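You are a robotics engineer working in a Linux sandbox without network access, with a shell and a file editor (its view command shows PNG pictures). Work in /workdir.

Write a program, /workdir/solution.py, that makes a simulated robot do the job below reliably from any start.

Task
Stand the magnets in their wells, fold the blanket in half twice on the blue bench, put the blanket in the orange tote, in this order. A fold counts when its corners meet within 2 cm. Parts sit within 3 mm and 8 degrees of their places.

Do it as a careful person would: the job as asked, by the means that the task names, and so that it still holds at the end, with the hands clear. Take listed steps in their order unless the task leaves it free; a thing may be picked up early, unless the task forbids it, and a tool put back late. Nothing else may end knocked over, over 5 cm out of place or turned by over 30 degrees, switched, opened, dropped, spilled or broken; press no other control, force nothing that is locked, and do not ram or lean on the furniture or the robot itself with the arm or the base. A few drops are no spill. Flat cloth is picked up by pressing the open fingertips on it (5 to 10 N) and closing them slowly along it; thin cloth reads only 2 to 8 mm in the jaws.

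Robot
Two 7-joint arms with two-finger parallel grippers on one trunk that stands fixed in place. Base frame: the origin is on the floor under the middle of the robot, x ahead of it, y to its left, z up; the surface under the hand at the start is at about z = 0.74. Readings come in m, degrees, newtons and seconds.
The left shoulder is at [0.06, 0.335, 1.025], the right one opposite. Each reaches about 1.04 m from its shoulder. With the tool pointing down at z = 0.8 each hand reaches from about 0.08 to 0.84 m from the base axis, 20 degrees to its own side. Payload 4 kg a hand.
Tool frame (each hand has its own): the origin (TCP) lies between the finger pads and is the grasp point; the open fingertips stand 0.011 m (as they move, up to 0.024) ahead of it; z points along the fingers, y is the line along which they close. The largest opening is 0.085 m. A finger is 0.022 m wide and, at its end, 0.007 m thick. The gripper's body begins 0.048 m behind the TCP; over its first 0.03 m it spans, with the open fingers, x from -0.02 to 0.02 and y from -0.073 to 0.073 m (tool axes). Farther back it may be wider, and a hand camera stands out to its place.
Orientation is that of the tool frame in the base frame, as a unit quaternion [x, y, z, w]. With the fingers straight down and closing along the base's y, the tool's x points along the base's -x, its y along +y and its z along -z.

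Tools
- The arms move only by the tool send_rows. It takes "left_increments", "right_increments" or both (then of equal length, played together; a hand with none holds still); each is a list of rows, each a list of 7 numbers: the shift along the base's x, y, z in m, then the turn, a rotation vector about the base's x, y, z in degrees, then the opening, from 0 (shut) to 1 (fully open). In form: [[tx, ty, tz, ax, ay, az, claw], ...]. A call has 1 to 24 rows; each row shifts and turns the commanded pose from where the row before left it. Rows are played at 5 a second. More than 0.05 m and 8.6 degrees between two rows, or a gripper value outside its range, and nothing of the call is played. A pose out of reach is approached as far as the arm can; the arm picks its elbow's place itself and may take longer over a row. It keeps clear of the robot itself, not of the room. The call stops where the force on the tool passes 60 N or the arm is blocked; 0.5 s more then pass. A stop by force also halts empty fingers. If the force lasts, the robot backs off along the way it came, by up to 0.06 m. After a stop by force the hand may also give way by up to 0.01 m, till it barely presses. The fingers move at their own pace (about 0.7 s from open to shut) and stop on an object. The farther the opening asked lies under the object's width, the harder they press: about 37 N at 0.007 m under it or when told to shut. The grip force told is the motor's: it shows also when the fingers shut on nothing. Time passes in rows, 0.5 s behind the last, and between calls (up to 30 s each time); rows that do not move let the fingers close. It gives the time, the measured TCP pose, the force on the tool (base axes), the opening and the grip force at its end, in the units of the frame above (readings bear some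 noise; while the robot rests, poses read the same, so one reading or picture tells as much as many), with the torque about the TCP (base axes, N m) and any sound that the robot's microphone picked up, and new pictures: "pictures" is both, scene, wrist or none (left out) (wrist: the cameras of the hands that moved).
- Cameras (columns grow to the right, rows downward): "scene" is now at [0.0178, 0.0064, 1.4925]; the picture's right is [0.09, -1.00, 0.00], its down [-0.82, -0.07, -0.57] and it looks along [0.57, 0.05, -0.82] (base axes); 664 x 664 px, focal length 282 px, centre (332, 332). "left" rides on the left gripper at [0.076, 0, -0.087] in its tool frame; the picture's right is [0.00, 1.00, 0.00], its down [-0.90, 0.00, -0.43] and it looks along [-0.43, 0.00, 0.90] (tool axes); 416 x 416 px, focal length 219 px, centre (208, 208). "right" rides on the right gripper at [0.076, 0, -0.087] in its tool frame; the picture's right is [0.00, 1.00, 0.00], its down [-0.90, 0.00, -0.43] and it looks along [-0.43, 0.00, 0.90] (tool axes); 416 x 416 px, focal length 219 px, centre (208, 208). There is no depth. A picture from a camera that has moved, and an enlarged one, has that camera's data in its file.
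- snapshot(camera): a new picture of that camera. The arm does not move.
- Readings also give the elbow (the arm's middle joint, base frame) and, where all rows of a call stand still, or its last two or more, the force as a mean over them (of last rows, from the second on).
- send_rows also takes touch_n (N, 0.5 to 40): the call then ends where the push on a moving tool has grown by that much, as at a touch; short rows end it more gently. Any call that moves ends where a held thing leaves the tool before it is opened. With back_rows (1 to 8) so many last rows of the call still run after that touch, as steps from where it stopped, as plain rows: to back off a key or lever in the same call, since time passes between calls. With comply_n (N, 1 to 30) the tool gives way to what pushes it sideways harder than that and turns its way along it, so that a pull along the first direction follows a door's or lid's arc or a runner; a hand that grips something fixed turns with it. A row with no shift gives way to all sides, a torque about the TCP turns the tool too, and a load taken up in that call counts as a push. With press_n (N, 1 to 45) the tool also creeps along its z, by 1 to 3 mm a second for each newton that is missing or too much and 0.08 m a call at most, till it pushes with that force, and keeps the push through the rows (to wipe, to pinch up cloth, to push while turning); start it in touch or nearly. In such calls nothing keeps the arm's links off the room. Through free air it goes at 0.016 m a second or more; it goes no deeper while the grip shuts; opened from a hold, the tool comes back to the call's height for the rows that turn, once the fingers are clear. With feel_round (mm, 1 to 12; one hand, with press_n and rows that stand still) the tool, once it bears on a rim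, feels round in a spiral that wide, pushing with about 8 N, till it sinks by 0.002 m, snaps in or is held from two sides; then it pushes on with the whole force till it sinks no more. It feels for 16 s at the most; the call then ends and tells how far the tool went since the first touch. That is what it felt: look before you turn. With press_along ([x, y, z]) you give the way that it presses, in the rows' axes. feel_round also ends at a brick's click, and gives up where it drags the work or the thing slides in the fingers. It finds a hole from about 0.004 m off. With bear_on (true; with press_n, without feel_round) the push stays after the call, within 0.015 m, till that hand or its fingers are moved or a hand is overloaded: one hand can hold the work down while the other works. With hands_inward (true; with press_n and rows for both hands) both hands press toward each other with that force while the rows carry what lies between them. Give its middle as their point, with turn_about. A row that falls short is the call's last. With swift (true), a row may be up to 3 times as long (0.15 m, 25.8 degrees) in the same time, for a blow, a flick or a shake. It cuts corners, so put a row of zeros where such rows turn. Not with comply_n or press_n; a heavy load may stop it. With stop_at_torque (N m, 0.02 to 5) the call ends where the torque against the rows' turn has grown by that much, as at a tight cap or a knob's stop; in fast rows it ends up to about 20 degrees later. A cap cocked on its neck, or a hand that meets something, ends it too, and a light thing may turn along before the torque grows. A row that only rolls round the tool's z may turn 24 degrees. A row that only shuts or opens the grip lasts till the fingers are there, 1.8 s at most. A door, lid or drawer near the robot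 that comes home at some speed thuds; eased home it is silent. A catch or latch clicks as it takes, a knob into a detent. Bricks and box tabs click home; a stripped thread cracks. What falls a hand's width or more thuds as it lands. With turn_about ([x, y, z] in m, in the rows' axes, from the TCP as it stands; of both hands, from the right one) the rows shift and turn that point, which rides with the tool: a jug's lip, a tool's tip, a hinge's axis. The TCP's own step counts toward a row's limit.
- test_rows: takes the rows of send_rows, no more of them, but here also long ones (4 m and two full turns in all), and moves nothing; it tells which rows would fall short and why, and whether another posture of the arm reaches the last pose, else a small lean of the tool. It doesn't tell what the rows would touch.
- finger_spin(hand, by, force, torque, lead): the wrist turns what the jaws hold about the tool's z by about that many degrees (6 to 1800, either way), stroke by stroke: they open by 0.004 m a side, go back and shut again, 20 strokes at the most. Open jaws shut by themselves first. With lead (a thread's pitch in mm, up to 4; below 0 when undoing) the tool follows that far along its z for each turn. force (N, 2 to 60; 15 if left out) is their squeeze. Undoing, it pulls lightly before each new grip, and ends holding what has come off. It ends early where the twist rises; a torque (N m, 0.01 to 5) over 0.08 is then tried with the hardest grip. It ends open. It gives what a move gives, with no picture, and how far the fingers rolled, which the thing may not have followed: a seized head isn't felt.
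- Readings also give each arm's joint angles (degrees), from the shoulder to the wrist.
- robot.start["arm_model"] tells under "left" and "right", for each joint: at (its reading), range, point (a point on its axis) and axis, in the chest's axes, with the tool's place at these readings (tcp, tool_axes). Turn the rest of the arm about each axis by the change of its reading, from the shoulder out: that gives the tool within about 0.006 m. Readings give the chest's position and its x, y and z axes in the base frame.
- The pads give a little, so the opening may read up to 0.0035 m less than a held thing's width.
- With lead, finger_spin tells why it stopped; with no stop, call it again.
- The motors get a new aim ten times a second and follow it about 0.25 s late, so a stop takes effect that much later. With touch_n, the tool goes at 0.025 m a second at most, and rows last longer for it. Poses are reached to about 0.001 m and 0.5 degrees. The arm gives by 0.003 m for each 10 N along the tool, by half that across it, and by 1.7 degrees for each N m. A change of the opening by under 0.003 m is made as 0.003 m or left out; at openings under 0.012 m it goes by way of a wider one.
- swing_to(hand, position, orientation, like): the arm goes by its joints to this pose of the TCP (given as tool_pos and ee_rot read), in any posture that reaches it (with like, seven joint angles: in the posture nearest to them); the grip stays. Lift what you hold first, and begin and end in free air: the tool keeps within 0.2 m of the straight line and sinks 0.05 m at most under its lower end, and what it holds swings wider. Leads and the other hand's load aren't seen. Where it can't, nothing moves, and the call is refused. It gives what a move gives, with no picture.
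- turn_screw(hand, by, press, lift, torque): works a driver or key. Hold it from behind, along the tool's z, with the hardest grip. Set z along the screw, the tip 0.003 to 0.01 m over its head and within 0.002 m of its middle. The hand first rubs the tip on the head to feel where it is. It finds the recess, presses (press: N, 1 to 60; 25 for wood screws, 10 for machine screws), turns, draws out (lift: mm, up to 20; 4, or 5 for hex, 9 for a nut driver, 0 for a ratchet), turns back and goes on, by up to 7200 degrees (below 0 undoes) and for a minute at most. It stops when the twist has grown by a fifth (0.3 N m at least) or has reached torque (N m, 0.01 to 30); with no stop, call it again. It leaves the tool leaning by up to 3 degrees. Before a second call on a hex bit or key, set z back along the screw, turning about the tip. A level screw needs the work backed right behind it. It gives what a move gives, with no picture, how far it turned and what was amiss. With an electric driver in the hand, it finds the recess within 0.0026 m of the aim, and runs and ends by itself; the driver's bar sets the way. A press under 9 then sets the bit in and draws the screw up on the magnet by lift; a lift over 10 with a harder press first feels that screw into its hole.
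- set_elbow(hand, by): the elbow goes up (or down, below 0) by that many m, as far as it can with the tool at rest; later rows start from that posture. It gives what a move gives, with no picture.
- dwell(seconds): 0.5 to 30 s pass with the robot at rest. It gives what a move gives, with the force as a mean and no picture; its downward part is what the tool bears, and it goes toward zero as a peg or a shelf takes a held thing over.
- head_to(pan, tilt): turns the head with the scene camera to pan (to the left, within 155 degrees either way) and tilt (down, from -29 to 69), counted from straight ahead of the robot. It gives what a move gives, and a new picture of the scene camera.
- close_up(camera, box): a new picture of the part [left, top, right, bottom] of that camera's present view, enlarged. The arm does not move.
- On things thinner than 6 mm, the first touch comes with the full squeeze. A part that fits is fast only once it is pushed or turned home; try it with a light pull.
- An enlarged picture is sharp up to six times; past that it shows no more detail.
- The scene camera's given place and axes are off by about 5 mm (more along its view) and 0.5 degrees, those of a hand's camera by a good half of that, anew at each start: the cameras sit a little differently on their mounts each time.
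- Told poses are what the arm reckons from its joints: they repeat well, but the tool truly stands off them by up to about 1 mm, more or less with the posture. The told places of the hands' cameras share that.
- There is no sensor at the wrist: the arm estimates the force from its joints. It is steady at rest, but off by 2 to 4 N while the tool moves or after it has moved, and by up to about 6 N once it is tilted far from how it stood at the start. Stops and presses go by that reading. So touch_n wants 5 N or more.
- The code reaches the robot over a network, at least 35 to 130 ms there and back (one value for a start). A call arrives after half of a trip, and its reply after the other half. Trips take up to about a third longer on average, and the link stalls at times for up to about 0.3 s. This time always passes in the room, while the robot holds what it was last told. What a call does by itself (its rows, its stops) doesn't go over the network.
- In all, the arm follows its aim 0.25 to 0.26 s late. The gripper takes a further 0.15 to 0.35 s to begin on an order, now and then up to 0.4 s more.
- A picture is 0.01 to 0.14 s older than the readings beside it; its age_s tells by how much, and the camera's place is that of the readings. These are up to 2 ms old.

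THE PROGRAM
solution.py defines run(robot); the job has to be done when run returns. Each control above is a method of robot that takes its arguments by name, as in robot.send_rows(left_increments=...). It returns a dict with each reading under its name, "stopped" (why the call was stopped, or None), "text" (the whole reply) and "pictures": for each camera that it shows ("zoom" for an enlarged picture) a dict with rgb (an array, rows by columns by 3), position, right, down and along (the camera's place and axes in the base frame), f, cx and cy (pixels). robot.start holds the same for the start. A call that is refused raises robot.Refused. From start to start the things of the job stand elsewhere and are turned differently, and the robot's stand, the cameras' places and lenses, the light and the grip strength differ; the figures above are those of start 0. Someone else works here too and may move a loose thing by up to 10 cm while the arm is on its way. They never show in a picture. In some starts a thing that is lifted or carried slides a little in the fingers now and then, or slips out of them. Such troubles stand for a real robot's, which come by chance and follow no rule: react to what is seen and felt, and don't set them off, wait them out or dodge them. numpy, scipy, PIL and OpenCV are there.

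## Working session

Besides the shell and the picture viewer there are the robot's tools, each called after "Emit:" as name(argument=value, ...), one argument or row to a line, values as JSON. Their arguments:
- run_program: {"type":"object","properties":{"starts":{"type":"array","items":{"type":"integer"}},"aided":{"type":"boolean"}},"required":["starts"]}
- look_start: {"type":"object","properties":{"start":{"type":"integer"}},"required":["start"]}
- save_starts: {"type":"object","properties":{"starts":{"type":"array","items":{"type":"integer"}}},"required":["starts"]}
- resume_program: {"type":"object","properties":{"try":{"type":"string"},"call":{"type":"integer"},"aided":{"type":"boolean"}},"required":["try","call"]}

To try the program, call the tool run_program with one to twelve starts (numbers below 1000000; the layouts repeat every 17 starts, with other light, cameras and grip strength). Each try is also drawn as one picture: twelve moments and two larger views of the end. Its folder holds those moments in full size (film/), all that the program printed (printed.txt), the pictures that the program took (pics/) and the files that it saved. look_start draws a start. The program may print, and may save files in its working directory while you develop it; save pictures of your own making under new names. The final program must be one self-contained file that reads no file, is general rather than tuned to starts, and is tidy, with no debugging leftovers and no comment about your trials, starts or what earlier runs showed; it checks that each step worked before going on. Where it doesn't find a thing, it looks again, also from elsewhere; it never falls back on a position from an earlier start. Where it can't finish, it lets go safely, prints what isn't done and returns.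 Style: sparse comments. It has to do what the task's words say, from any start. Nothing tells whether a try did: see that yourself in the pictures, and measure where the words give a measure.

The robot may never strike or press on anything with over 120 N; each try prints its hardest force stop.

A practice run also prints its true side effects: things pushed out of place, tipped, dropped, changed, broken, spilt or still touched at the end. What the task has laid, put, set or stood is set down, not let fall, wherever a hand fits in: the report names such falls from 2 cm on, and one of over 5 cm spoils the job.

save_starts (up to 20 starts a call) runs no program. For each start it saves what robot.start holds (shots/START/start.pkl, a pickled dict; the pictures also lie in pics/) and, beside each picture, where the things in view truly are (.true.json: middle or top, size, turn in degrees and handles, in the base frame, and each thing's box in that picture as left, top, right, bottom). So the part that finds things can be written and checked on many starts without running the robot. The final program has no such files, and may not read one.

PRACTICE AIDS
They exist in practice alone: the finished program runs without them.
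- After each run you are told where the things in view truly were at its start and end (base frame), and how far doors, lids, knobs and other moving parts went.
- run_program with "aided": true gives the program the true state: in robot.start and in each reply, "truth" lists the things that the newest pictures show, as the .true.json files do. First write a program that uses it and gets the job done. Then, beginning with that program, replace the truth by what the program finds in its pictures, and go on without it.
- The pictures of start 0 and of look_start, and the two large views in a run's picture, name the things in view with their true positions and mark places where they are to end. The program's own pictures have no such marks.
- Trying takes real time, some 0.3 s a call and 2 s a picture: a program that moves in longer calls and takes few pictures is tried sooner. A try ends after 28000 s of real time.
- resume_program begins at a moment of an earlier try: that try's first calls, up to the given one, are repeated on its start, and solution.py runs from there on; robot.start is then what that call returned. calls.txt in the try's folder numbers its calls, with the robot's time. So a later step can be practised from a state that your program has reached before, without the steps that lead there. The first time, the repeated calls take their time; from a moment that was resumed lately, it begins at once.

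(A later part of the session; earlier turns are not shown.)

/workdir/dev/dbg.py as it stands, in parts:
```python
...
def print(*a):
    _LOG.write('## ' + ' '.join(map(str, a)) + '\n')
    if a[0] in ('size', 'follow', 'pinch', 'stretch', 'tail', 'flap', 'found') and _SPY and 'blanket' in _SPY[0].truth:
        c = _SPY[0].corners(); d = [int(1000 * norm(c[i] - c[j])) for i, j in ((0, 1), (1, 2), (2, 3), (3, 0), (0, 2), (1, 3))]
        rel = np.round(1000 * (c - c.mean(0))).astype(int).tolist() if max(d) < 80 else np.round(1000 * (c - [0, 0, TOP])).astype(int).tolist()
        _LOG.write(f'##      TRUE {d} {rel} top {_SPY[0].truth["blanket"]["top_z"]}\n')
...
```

View /workdir/v/a.png

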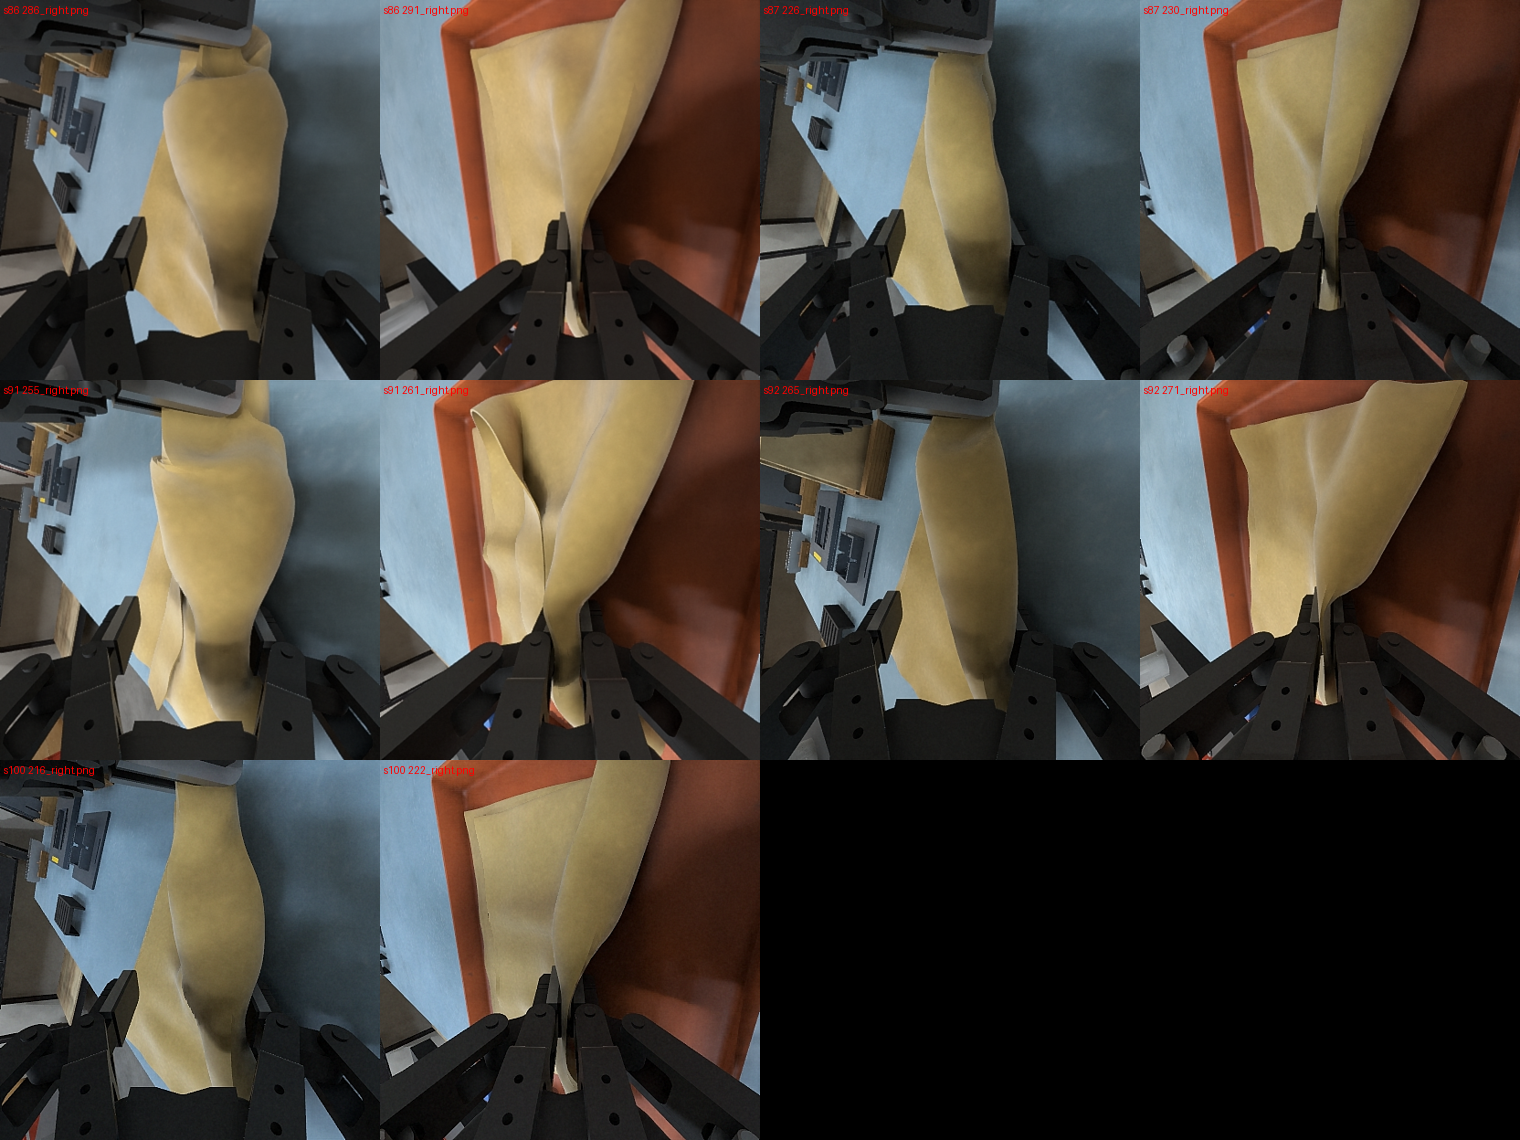

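```bash
cd /workdir; for s in 86 87 88 91 92 100; do echo == $s; grep -A1 "^## size" runs/090_start$s/log.txt | tail -9 | grep -v "^--" | cut -c1-200; done; cat dev/chk3.py | head -40; cat dev/dbg.py; cat dev/resume.py; cat dev/t33.py; cat build.sh var.sh
```

```text
== 86
## size [-35.9513 -38.6244] [-8.8245 -1.7523] [1.6767 2.0291 0.7666 1.1869] [1.7547 7.3186 2.8358 0.7147] [0.12071803, 0.0782086] [ 0.8019  0.2769  0.3628  0.2792  0.803  -0.0692  0.3666 -0.074 ]
##      TRUE [347, 409, 346, 408, 539, 532] [[398, -76, 1], [399, 271, 1], [808, 274, 1], [806, -72, 2]] top 0.763
## size [-2.469 -2.115] [-1.777   0.8425] [2.407  2.5026 0.6626 1.2094] [0.6428 0.3683 0.4078 0.3705 0.6401 0.0151 0.4047 0.0147]
##      TRUE [354, 5, 357, 2, 358, 353] [[409, 14, 2], [412, 368, 1], [416, 372, 1], [411, 15, 1]] top 0.754
## size [18.5818 -1.3528] [7.1063 3.4128] [0.8115 0.9985 1.5782 0.8625] [0.6308 0.2656 0.3748 0.2674 0.6195 0.0849 0.3834 0.0902]
##      TRUE [12, 5, 37, 24, 18, 31] [[-6, 4, 0], [6, 5, -4], [11, 8, -5], [-12, -18, 9]] top 0.762
== 87
## size [-2.37   -0.7356] [-1.12   -2.6213] [2.7715 2.288  0.6362 1.1437] [0.6754 0.5697 0.4403 0.5669 0.6754 0.2158 0.4386 0.2145]
##      TRUE [353, 5, 354, 1, 353, 354] [[445, 568, 1], [448, 215, 1], [443, 215, 2], [445, 569, 2]] top 0.748
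## size [18.2649  3.9555] [10.4495 -1.3562] [0.8147 2.1469 0.9956 1.2884] [0.6709 0.3699 0.4162 0.3463 0.6647 0.1855 0.4235 0.1738]
##      TRUE [26, 8, 17, 2, 18, 24] [[7, 1, -9], [-9, -4, 11], [-4, 1, 6], [7, 2, -7]] top 0.763
## size [ 8.4358 -6.4783] [2.5446 6.8911] [3.3165 0.7623 1.4104 1.0781] [ 0.775   0.0276  0.5291  0.0236  0.7686 -0.1488  0.5377 -0.1571]
##      TRUE [15, 11, 6, 2, 8, 14] [[5, 2, -3], [-6, -8, 3], [-2, 3, 2], [4, 3, -1]] top 0.764
== 88
## size [ 3.3313 -9.2085] [-0.5898 -2.2973] [1.5005 2.2912 0.7671 1.0287] [7.6328 5.2868 4.5133 5.8013] [0.33881685, 0.48269495] [0.4367 0.3672 0.9147 0.3845 0.4605 0.0136 0.9259 0.032 ]
##      TRUE [350, 473, 350, 464, 588, 582] [[925, 31, 1], [914, 381, 5], [441, 365, 1], [461, 15, 1]] top 0.752
## size [-2.5522  0.4545] [-3.769   4.0384] [1.4864 4.5    0.722  1.7792] [0.6754 0.4769 0.4405 0.4811 0.6784 0.1256 0.4405 0.1221]
##      TRUE [357, 4, 350, 13, 361, 346] [[452, 118, 1], [448, 475, 1], [448, 479, 2], [444, 129, 3]] top 0.755
## size [3.5828 2.6693] [-17.1704  -6.9877] [0.8733 3.4894 4.4563 0.6889] [0.6783 0.2502 0.4384 0.2746 0.6641 0.094  0.4244 0.1082]
##      TRUE [34, 4, 21, 29, 32, 25] [[15, -2, 18], [-3, -6, -12], [-3, -2, -10], [-10, 11, 6]] top 0.776
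== 91
## size [-0.0707 -3.1577] [-1.0202  0.9546] [1.7293 1.6317 0.8236 0.7827] [0.6575 0.5679 0.4201 0.5652 0.6628 0.2139 0.4285 0.2093]
##      TRUE [358, 4, 354, 6, 359, 353] [[423, 568, 1], [433, 210, 1], [429, 209, 3], [425, 563, 4]] top 0.751
## size [-6.6821 24.0501] [2.5093 7.4866] [1.0853 7.5675 2.2312 0.7282] [0.6566 0.3229 0.4284 0.3576 0.6295 0.1484 0.3706 0.1856]
##      TRUE [85, 84, 10, 5, 13, 80] [[423, 359, 1], [405, 277, 16], [428, 358, 14], [423, 355, 5]] top 0.777
## size [-1.6028 -0.3793] [17.2044 12.8247] [6.6618 1.8107 1.2869 0.9658] [ 0.7824  0.0336  0.5467  0.0241  0.7876 -0.1575  0.5506 -0.1627]
##      TRUE [96, 86, 11, 10, 18, 86] [[545, 23, 6], [550, -72, 22], [558, 14, 15], [548, 14, 10]] top 0.78
== 92
## size [-3.7425 -7.135 ] [-4.6454 -2.2342] [1.357  1.0046 2.1985 1.0839] [8.0522 7.6057 2.1362 2.3479] [0.14800523, 0.1742586] [ 0.3513  0.1917  0.355  -0.2796  0.7017  0.1914  0.7078 -0.2764]
##      TRUE [346, 470, 350, 470, 586, 583] [[353, 193, 1], [699, 196, 1], [707, -274, 1], [357, -277, 1]] top 0.752
## size [-3.16   -2.3364] [-1.3407  2.3861] [1.4696 0.9911 0.9408 1.1858] [ 0.6437  0.1753  0.4094  0.1819  0.6357 -0.1782  0.4006 -0.1754]
##      TRUE [355, 5, 356, 5, 360, 351] [[413, 185, 1], [402, -170, 2], [403, -175, 2], [410, 181, 2]] top 0.754
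## size [ 4.7335 -1.3184] [5.4875 9.27  ] [1.0308 1.1159 0.8554 0.7171] [ 0.6713  0.1434  0.4316  0.1784  0.6449 -0.0342  0.4107 -0.0036]
##      TRUE [17, 20, 11, 6, 9, 11] [[5, 3, -3], [-7, -10, 0], [3, 7, 5], [0, -1, -3]] top 0.766
== 100
## size [-3.3736  1.2542] [-5.0988  2.6116] [2.5572 1.7304 1.2601 1.2846] [0.664  0.3623 0.4299 0.3617 0.6746 0.0126 0.436  0.0041]
##      TRUE [356, 8, 356, 4, 360, 352] [[435, 367, 1], [445, 11, 1], [438, 7, 2], [436, 363, 3]] top 0.754
## size [11.271   0.8526] [10.4449  2.5376] [0.9035 2.3083 1.0621 1.2531] [0.667  0.2697 0.4182 0.2651 0.6588 0.0854 0.4205 0.0885]
##      TRUE [22, 10, 13, 4, 13, 19] [[8, 6, -2], [-10, -9, 3], [-6, 2, 1], [8, 2, 0]] top 0.759
## size [ 9.8762 -6.7924] [ 2.4497 24.173 ] [1.9531 2.8877 1.1691 1.8554] [ 0.7723 -0.1564  0.5249 -0.1599  0.7684 -0.3328  0.539  -0.3575]
##      TRUE [42, 12, 18, 12, 30, 30] [[5, 21, -3], [-6, -20, 2], [-1, -9, 0], [3, 9, -1]] top 0.772
exec(open('/workdir/dev/off.py').read()); exec(open('/workdir/dev/resume.py').read())
np.set_printoptions(precision=3,suppress=True,linewidth=200,legacy='1.25')
class R: start={}
def setup(s):
    T={t['name']:t for t in truth(s%17)}['tote']
    arms,bench=resumed(R,T['centre'][:2],wrap(T['yaw']+90.0)); return arms,bench
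if __name__=='__main__':
  for f,s in (('062_start0/pics/084_left',0),('062_start0/pics/101_left',0),('062_start15/pics/064_left',15),('060_start15/pics/084_left',15),('060_start2/pics/077_left',2)):
    arms,bench=setup(s); b=Blanket(arms,bench,0.0275); print('==',f)
    o=Outline(balanced(load('runs/'+f+'.png')),bench,bench.tote(0,0.4))
    print('hidden',(~o.view.unscreened(o.rim)).mean())
    try: print(b.flat_corners(o))
    except Setback as e: print(e)
    for bl,*hem in o.hems():
        t=time.time(); p=b.layout.plan_spread(*hem); print('  blemish',bl,'cost',p[0],'%.1fs'%(time.time()-t), bench.tote.local(p[3].mean(0)))
  for s in (2,3,4,15,1,7,9):
    arms,bench=setup(s); tote=bench.tote
    for name,pts in (('tote',tote.shifted(0,RIM).box(0.42,0.3)),('heap',Frame(tote(0.03,0.42),tote.az).box(0.4,0.4)),('rough',Frame(tote(0,0.4),tote.az).box(SHORT+.06,LONG+.06)),('sheet',Frame(tote(0.06,0.33),tote.az).box(LONG+.06,SHORT+.06)),('half',Frame(tote(-0.06,0.33),tote.az).box(LONG/2+.08,SHORT+.08)),('packet',Frame(tote(-0.06,0.27),tote.az).box(LONG/2+.08,SHORT/2+.08))):
        t=time.time(); o={h:sightings(h,pts) for h in HANDS}; h=min(o,key=lambda h:o[h][1].min()); q=o[h][0][o[h][1].argmin()]
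        x,y,z=axes(q); rays=pts-(q[:3]+0.076*x-0.111*z); d=rays@(0.9*z-0.43*x); a,b_=screened(rays@y/d,rays@(-0.9*x-0.43*z)/d)
        print(s,name,h,'cost %.1f'%o[h][1].min(),'up %.2f'%(q[2]-TOP),'back %.2f'%apart(q[:3],pts.mean(0)),'turn %d tilt %d'%(wrap(q[3]-outward(h,pts.mean(0))),q[4]),'strain %.1f'%strain(h,q),'out %.2f shade %.2f/%d'%(a.max(),b_.max(),(b_>0).sum()),'%.2fs'%(time.time()-t))


import time as _time, traceback as _tb, builtins as _bi, json as _json
np.set_printoptions(precision=4, suppress=True, linewidth=220, legacy='1.25')
_LOG = open('log.txt', 'w', buffering=1)
def print(*a):
    _LOG.write('## ' + ' '.join(map(str, a)) + '\n')
    if a[0] in ('size', 'follow', 'pinch', 'stretch', 'tail', 'flap', 'found') and _SPY and 'blanket' in _SPY[0].truth:
        c = _SPY[0].corners(); d = [int(1000 * norm(c[i] - c[j])) for i, j in ((0, 1), (1, 2), (2, 3), (3, 0), (0, 2), (1, 3))]
        rel = np.round(1000 * (c - c.mean(0))).astype(int).tolist() if max(d) < 80 else np.round(1000 * (c - [0, 0, TOP])).astype(int).tolist()
        _LOG.write(f'##      TRUE {d} {rel} top {_SPY[0].truth["blanket"]["top_z"]}\n')
_SPY = []

class Spy:
    def __init__(s, robot):
        _SPY.append(s); s.r = robot; s.start = robot.start; s.Refused = robot.Refused; s.n = 0; s.truth = {}; s.note(robot.start); s.t0 = _time.time(); s.last = None; s.cap = 1e9; s.t = 0
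    def note(s, r):
        for t in r.get('truth') or []: s.truth[t['name']] = t
    def corners(s): return np.array(s.truth['blanket']['own_corners'])
    def __getattr__(s, name):
        def f(**k):
            if s.t > s.cap: raise TimeoutError('cap')
            r = getattr(s.r, name)(**k); s.n += 1; s.note(r); s.t = r.get('time') or s.t
            who = '<'.join(x.name for x in _tb.extract_stack()[::-1] if x.name not in ('f', 'call', 'play', 'glide', 'go', '<module>', 'run', '_run_code', '_run_module_as_main', '_run_module_code', 'run_path', '<listcomp>', '<dictcomp>'))
            who = '<'.join(who.split('<')[:5])
            line = f'[{s.n}] {name} {who} t={r.get("time")} real={_time.time()-s.t0:.0f} {"+".join(r.get("pictures") or {})}'
            if 'time' in r:
                for h in HANDS:
                    if h + '_increments' in k or k.get('hand') == h:
                        tip = np.array(r[h + '_tool_pos']) + Rotation.from_quat(r[h + '_ee_rot']).apply([0, 0, TIP])
                        line += f' | {h[0]} {tip} F{r[h+"_ft_force"]} gap {r[h+"_finger_gap"]} g{r[h+"_grasp_force"]} q{np.round(r[h+"_joint angles"]).astype(int)}'
            _LOG.write(line + '\n')
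            for l in r['text'].split('\n'):
                if not l.startswith(('left_', 'right_', 'time', 'chest', 'head pan', 'left joints', 'right joints', 'taken', 'stops so far')): _LOG.write('     > ' + l[:200] + '\n')
            if 'blanket' in s.truth and s.truth['blanket']['own_corners'] != s.last:
                s.last = s.truth['blanket']['own_corners']
                _LOG.write(f'     c {s.last} open {s.truth["blanket"]["lies_open"]} top {s.truth["blanket"]["top_z"]}\n')
            return r
        return f


def resumed(robot, centre=(0.52, -0.265), az=0.0, claw=1.0):
    arms = Arms.__new__(Arms); arms.robot = robot; arms.now = robot.start; arms.claw = {h: claw for h in HANDS}; arms.gain = {}; arms.shift = {}
    tote = Tote.__new__(Tote); Frame.__init__(tote, np.array([*centre, TOP]), az); tote.length, tote.width = 0.345, 0.228
    bench = Bench.__new__(Bench); bench.tote = tote
    bench.cells = cells = grid(tote(0.1, 0.4), Bench.RADIUS, Bench.CELL)
    u, v = tote.local(cells)
    bench.space = np.minimum.reduce([u + 0.21, 0.42 - u, v + 0.21, 0.71 - v]); bench.clutter = np.maximum(0.71 - v, 0)
    bench.heap = tote(0.05, 0.42); bench.front = Frame(tote(-0.21, 0.3), az); bench.ahead = bench.front.ahead; bench.depth = 0.63
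    spots = cells[::3, ::3].reshape(-1, 3)
    bench.spots = spots[(bench.room(spots) > 0.012) & (norm(spots - bench.heap) < 0.55)]
    bench.middle = bench.spots[bench.room(bench.spots).argmax()]
    arms.focus = bench.middle
    return arms, bench

mm = lambda x: np.round(1000 * np.array(x)).astype(int).tolist()
def state(robot, arms, name, g):
    c = robot.corners(); d = c - c.mean(0)
    print(name, mm(np.c_[d @ g.ahead, d @ g.left, d[:, 2]]), 'worst', mm(max(norm(p - q) for p in c for q in c)), 'mid', mm(c.mean(0)), [arms.gap(h) for h in HANDS], robot.truth['blanket']['top_z'], robot.truth['blanket']['lies_open'])

def zoom(robot, arms, point, size=0.16):
    view = View(robot.snapshot(camera='scene')['pictures']['scene']) if not hasattr(arms, 'sv') else arms.sv
    arms.sv = view
    px = view.pixel(point); r = view.f * size / norm(point - view.place)
    robot.close_up(camera='scene', box=[int(px[0] - r), int(px[1] - r), int(px[0] + r), int(px[1] + r)])

def run(robot):
    robot = Spy(robot)
    try:
        arms, bench = resumed(robot, (0.62, -0.065))
        b = Blanket(arms, bench, 0.0275)
        arms.reach({}, 'both')
        q = pose([0.555, 0.44, TOP], -90, 0)
        arms.reach({'left': moved(q, 0.05 * UP)})
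        arms.go('left', moved(q, -0.008 * UP))
        press = dict(press_n=6, press_along=[0, 0, -1])
        arms.play({'left': [[0] * 6 + [1]] * 3 + [[0, 0.012, 0, 0, 0, 0, 1]] * 6}, **press)
        arms.rise('left')
        arms.reach({}, 'both')
        mid = robot.corners().mean(0) + [0.115, 0, 0]
        f = b.fold_again(Frame(at(mid, TOP), 0.0))
        arms.reach({}, 'both')
        zoom(robot, arms, f.origin)
        state(robot, arms, 'RES fold2', f)
        b.put_away(f)
        arms.reach({}, 'both')
        zoom(robot, arms, b.place().origin, 0.2)
        state(robot, arms, 'RES tote', f)
    except Exception:
        print(_tb.format_exc())
#!/bin/sh
cat dev/core.py dev/room.py dev/magnets.py dev/cloth.py dev/main.py dev/dbg.py dev/resume.py ${1:-dev/t1.py} > solution.py && python3 -m py_compile solution.py
#!/bin/sh
sed "s/KKK/$2/" $1 > /tmp/var.py && ./build.sh /tmp/var.py; date
```

```bash
cd /workdir; cat > /tmp/e.py <<'E'
import cv2,numpy as np,glob
from scipy import ndimage
R='runs/090_start'
fs=[R+'86/pics/276_zoom.png',R+'92/pics/256_zoom.png',R+'100/pics/206_zoom.png',R+'87/pics/235_zoom.png',R+'100/pics/226_zoom.png',R+'87/pics/236_zoom.png',R+'88/pics/273_zoom.png',R+'91/pics/246_zoom.png']
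out=[]
for f in fs:
    im=cv2.imread(f).astype(np.float32); print(im.shape)
    L=np.log(im[...,1]+im[...,2]+4)
    g=ndimage.gaussian_gradient_magnitude(L,1.5)
    m=np.median(g)
    out.append(cv2.resize(np.clip(g/m*30,0,255).astype(np.uint8),(400,400)))
cv2.imwrite('v/a.png',np.vstack([np.hstack(out[:4]),np.hstack(out[4:])]))
E
python3 /tmp/e.py; cat runs/090_start100/pics/206_zoom.json
```

```text
(416, 416, 3)
(416, 416, 3)
(416, 416, 3)
(416, 416, 3)
(416, 416, 3)
(416, 416, 3)
(416, 416, 3)
(416, 416, 3)
{"position": [0.5457, 0.1642, 1.0873], "right": [0.8777, -0.4792, -0.0009], "down": [-0.4752, -0.8703, 0.1291], "along": [-0.0627, -0.1129, -0.9917], "f": 700.5, "cx": 422.4, "cy": 201.6, "age_s": 0.051}
```

View /workdir/v/a.png

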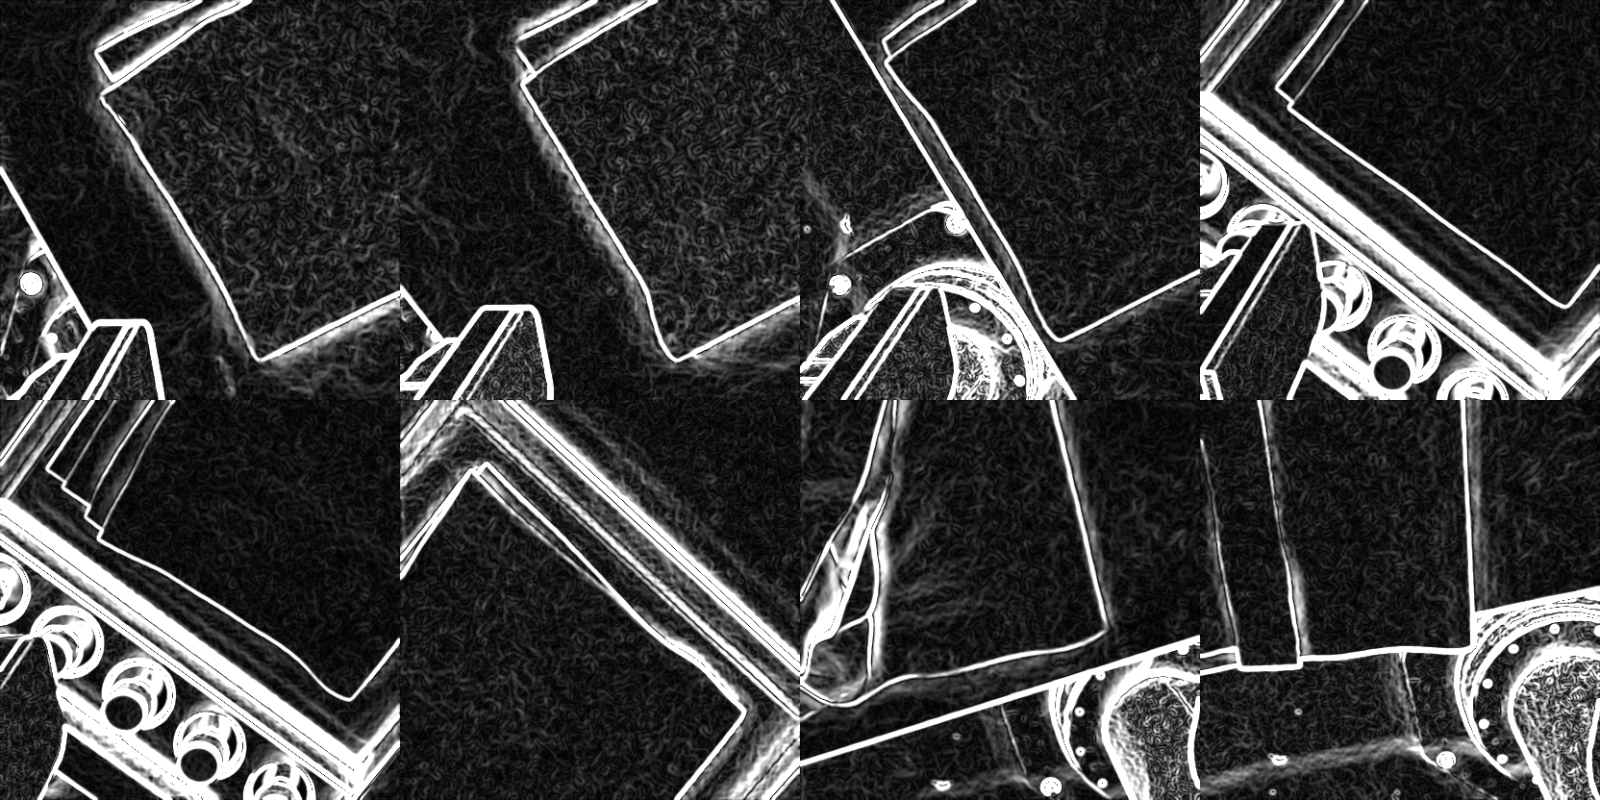

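```bash
cd /workdir; cat dev/off.py; cat dev/ed.py; ls runs | grep -E "^0(6[89]|7|8)" | tr '\n' ' '; grep -c . runs/089_start53/log.txt; grep "RES\|real=" runs/089_start53/log.txt | awk '{print substr($0,1,110)}' | tail -52
```

```text
import sys, json, time, pickle, glob
exec(''.join(open(f'/workdir/dev/{f}.py').read() for f in ('core','room','magnets','cloth')))
from PIL import Image
np.set_printoptions(precision=4,suppress=True,linewidth=200,legacy='1.25')
def start(s): return pickle.load(open(f'/workdir/shots/{s}/start.pkl','rb'))
def truth(s,cam='scene'):
    d=json.load(open(f'/workdir/shots/{s}/pics/000_{cam}.true.json')); return d if isinstance(d,list) else d['things']
def load(png):
    d=json.load(open(png[:-4]+'.json')); d['rgb']=np.array(Image.open(png).convert('RGB')); return d
def balanced(p): return View(p, View(p).white_balance())
def tool_of(p, hand='right'):
    S=start(0); q=S['pictures'][hand]; R0=Rotation.from_quat(S[hand+'_ee_rot']).as_matrix()
    A0=np.array([q['right'],q['down'],q['along']]); A=np.array([p['right'],p['down'],p['along']])
    R=A.T@A0@R0; off=R0.T@(np.array(q['position'])-S[hand+'_tool_pos'])
    return np.array(p['position'])-R@off, Rotation.from_matrix(R)
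def calibrated(run, hand='right'):
    fs=sorted(glob.glob(f'{run}/pics/*_{hand}.png'))[1:]
    gain=View(load(fs[0])).white_balance(); sh=[]
    for f in fs:
        p=load(f); x=View(p).mount_error(*tool_of(p,hand),0.0852)
        if x is not None: sh.append(x)
    return fs,gain,np.array(sh)
class Ed:
    def __init__(e, path): e.path=path; e.s=open(path).read()
    def between(e,a,b,new):
        i=e.s.index(a); j=e.s.index(b,i); e.s=e.s[:i]+new+e.s[j:]
    def rep(e,a,b):
        assert e.s.count(a)==1,(a,e.s.count(a)); e.s=e.s.replace(a,b)
    def save(e): open(e.path,'w').write(e.s)
068_start51 068_start52 068_start53 068_start54 068_start55 068_start56 068_start58 068_start60 068_start62 068_start63 068_start65 068_start66 069_start53 070_start53 071_start53 072_start53 073_start53 074_start53 075_start53 076_start53 077_start53 078_start53 079_start53 080_start41 081_start58 082_start68 082_start69 082_start70 082_start71 082_start73 082_start74 082_start75 082_start77 082_start80 082_start82 082_start83 082_start84 083_start53 084_start53 085_start53 086_start53 087_start53 088_start53 089_start53 138
[3] send_rows  t=199.1 real=11  | l [0.5541 0.4403 0.7317] F[1.4, 0.6, -2.4] gap 0.0849 g0.1 q[-22  49 -14  93
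[4] send_rows  t=201.5 real=17  | l [0.5563 0.5115 0.7287] F[0.1, -3.2, 4.6] gap 0.0856 g1.8 q[-29  51 -16  89
[5] send_rows rise t=203.4 real=20  | l [0.5545 0.5124 0.876 ] F[0.4, -1.9, -0.8] gap 0.0849 g0.0 q[-32  38 -2
[6] send_rows reach t=208.2 real=25 scene+left | l [0.4363 0.6649 1.0598] F[2.4, -1.8, -0.9] gap 0.0849 g0.0 q
[7] send_rows reach<view_at<overlook<inspect<measure t=210.9 real=28 left | l [0.5146 0.3617 1.0293] F[2.2, -0
[8] send_rows reach<take_side<fold_again t=214.6 real=31  | l [0.6575 0.2154 0.8095] F[0.7, -1.7, -1.1] gap 0.
[9] send_rows gather<take_side<fold_again t=216.1 real=34  | l [0.6564 0.2152 0.7403] F[1.2, -2.1, -0.5] gap 0
[10] send_rows stroke<gather<take_side<fold_again t=217.5 real=38  | l [0.6579 0.2148 0.7354] F[-0.7, -1.4, 7.
[11] send_rows stroke<gather<take_side<fold_again t=219.7 real=45  | l [0.6587 0.2354 0.7418] F[1.8, -3.4, 7.8
[12] send_rows lift<take_side<fold_again t=221.2 real=51  | l [0.6577 0.2368 0.7416] F[1.2, 0.2, 5.7] gap 0.00
[13] send_rows lift<take_side<fold_again t=222.2 real=54  | l [0.6559 0.2375 0.7614] F[1.8, -1.5, -1.7] gap 0.
[14] send_rows take_side<fold_again t=224.4 real=63  | l [0.6157 0.2321 0.8409] F[1.5, -0.3, -2.9] gap 0.0032 
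[15] snapshot look<take_side<fold_again t=None real=64 right
[16] send_rows take_side<fold_again t=228.4 real=75  | r [0.5413 0.1737 0.7675] F[1.7, -0.2, 1.9] gap 0.0591 g
[17] send_rows take_side<fold_again t=231.5 real=84  | r [0.5439 0.233  0.7663] F[1.2, 0.0, 2.5] gap 0.0591 g0
[18] send_rows take_side<fold_again t=232.9 real=90  | l [0.6295 0.2331 0.8146] F[2.2, -2.7, 0.1] gap 0.0032 g
[19] send_rows take_side<fold_again t=234.9 real=99  | l [0.6379 0.2316 0.7802] F[1.7, -1.5, -0.4] gap 0.0032 
[20] send_rows take_side<fold_again t=236.7 real=104  | r [0.4563 0.1985 0.7542] F[0.9, 3.1, 2.6] gap 0.0028 g
[21] send_rows through<turn_over<fold_again t=241.8 real=126 right+left | l [0.6411 0.1447 0.8344] F[1.3, -2.9
[22] send_rows through<turn_over<fold_again t=244.8 real=141  | l [0.6451 0.2467 0.7638] F[-0.8, -1.1, -0.8] g
[23] send_rows grip<sweep_off<turn_over<fold_again t=246.2 real=148  | l [0.6457 0.2464 0.7643] F[-0.3, -1.4, 
[24] send_rows sweep_off<turn_over<fold_again t=249.7 real=163  | l [0.6388 0.3364 0.8443] F[1.9, -2.6, -2.3] 
[25] send_rows brush<turn_over<fold_again t=251.2 real=169  | r [0.4438 0.2946 0.7538] F[0.6, -0.7, 0.0] gap 0
[26] send_rows brush<turn_over<fold_again t=253.0 real=173  | r [0.4247 0.3303 0.7975] F[0.4, 2.2, 0.1] gap 0.
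[27] send_rows rise<turn_over<fold_again t=254.6 real=175  | l [0.639  0.3365 0.8601] F[1.9, -1.1, -3.7] gap 0
[28] send_rows reach t=258.7 real=179 scene+right+left | l [0.4345 0.6652 1.06  ] F[2.9, -0.5, -1.1] gap 0.085
[29] snapshot zoom t=None real=180 scene
[30] close_up zoom t=None real=181 zoom
## RES fold2 [[6, 0, -3], [0, 3, 2], [-5, 6, 1], [0, -9, -2]] worst 16 mid [418, 338, 744] [0.0851, 0.0851] 0.
[31] send_rows reach<view_at<overlook<survey_tote<put_away t=261.2 real=183 right | r [ 0.59   -0.0905  1.0973
[32] send_rows reach<view_at<overlook<inspect<measure t=264.6 real=186 right+left | l [0.5076 0.2281 0.9948] F
[33] send_rows reach<take_packet<put_away t=267.9 real=188  | l [0.6239 0.181  0.8103] F[1.4, -3.2, -0.6] gap 
[34] send_rows gather<take_packet<put_away t=269.4 real=191  | l [0.623  0.1815 0.7401] F[1.7, -1.3, -0.6] gap
[35] send_rows stroke<gather<take_packet<put_away t=270.8 real=196  | l [0.625  0.1816 0.7359] F[-1.2, -0.8, 7
[36] send_rows stroke<gather<take_packet<put_away t=273.0 real=204  | l [0.6276 0.1986 0.7428] F[1.1, -2.9, 8.
[37] send_rows lift<take_packet<put_away t=274.5 real=210  | l [0.6272 0.1996 0.7426] F[0.9, -3.6, 6.4] gap 0.
[38] send_rows lift<take_packet<put_away t=275.5 real=213  | l [0.6256 0.2013 0.7617] F[-1.5, -2.7, -1.3] gap 
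[39] send_rows take_packet<put_away t=277.6 real=224 scene+right+left | l [0.6131 0.2159 0.8102] F[1.2, -2.1, 
[40] send_rows take_packet<put_away t=280.6 real=235 scene+right | r [0.5177 0.2274 0.7699] F[0.0, 1.0, 1.3] g
[41] send_rows take_packet<put_away t=283.0 real=247 scene+right+left | l [0.6256 0.1999 0.7889] F[-0.4, -2.9,
[42] send_rows grip<take_packet<put_away t=284.4 real=252  | l [0.6273 0.2015 0.7895] F[1.2, -2.5, -1.8] gap 0
[43] send_rows take_packet<put_away t=288.7 real=266 scene+left | l [0.4352 0.6656 1.0608] F[3.4, -0.4, -0.5] 
[44] send_rows put_away t=294.4 real=291 scene+right | r [ 0.6465 -0.0925  0.7664] F[-0.1, 1.3, 1.5] gap 0.003
[45] send_rows put_away t=295.6 real=296  | r [ 0.6462 -0.1006  0.7701] F[0.9, 0.2, -1.9] gap 0.04 g0.0 q[ -30
[46] send_rows put_away t=298.3 real=301  | r [ 0.6468 -0.1524  0.8641] F[-0.3, 0.6, -0.9] gap 0.04 g0.1 q[ -1
[47] send_rows rise<reach<view_at<overlook<inspect t=299.8 real=302  | r [ 0.6469 -0.1527  0.8792] F[0.2, 1.4,
[48] send_rows reach<view_at<overlook<inspect<measure t=301.0 real=302  | l [0.4354 0.6652 1.0605] F[3.3, -0.5
[49] swing_to swing<reach<view_at<overlook<inspect t=310.7 real=309  | r [ 0.5566 -0.2766  1.0602] F[-0.5, 1.7
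[50] send_rows reach<view_at<overlook<inspect<measure t=312.9 real=312 right | r [ 0.6155 -0.0904  0.9632] F[0
[51] send_rows reach t=315.4 real=315 scene+right | r [ 0.5563 -0.2772  1.0608] F[1.2, 0.3, 0.6] gap 0.0851 g0
[52] close_up zoom t=None real=316 zoom
## RES tote [[5, 4, -3], [-2, -8, 1], [-4, 8, 3], [1, -4, -3]] worst 17 mid [529, 18, 748] [0.0851, 0.0851] 0.
```

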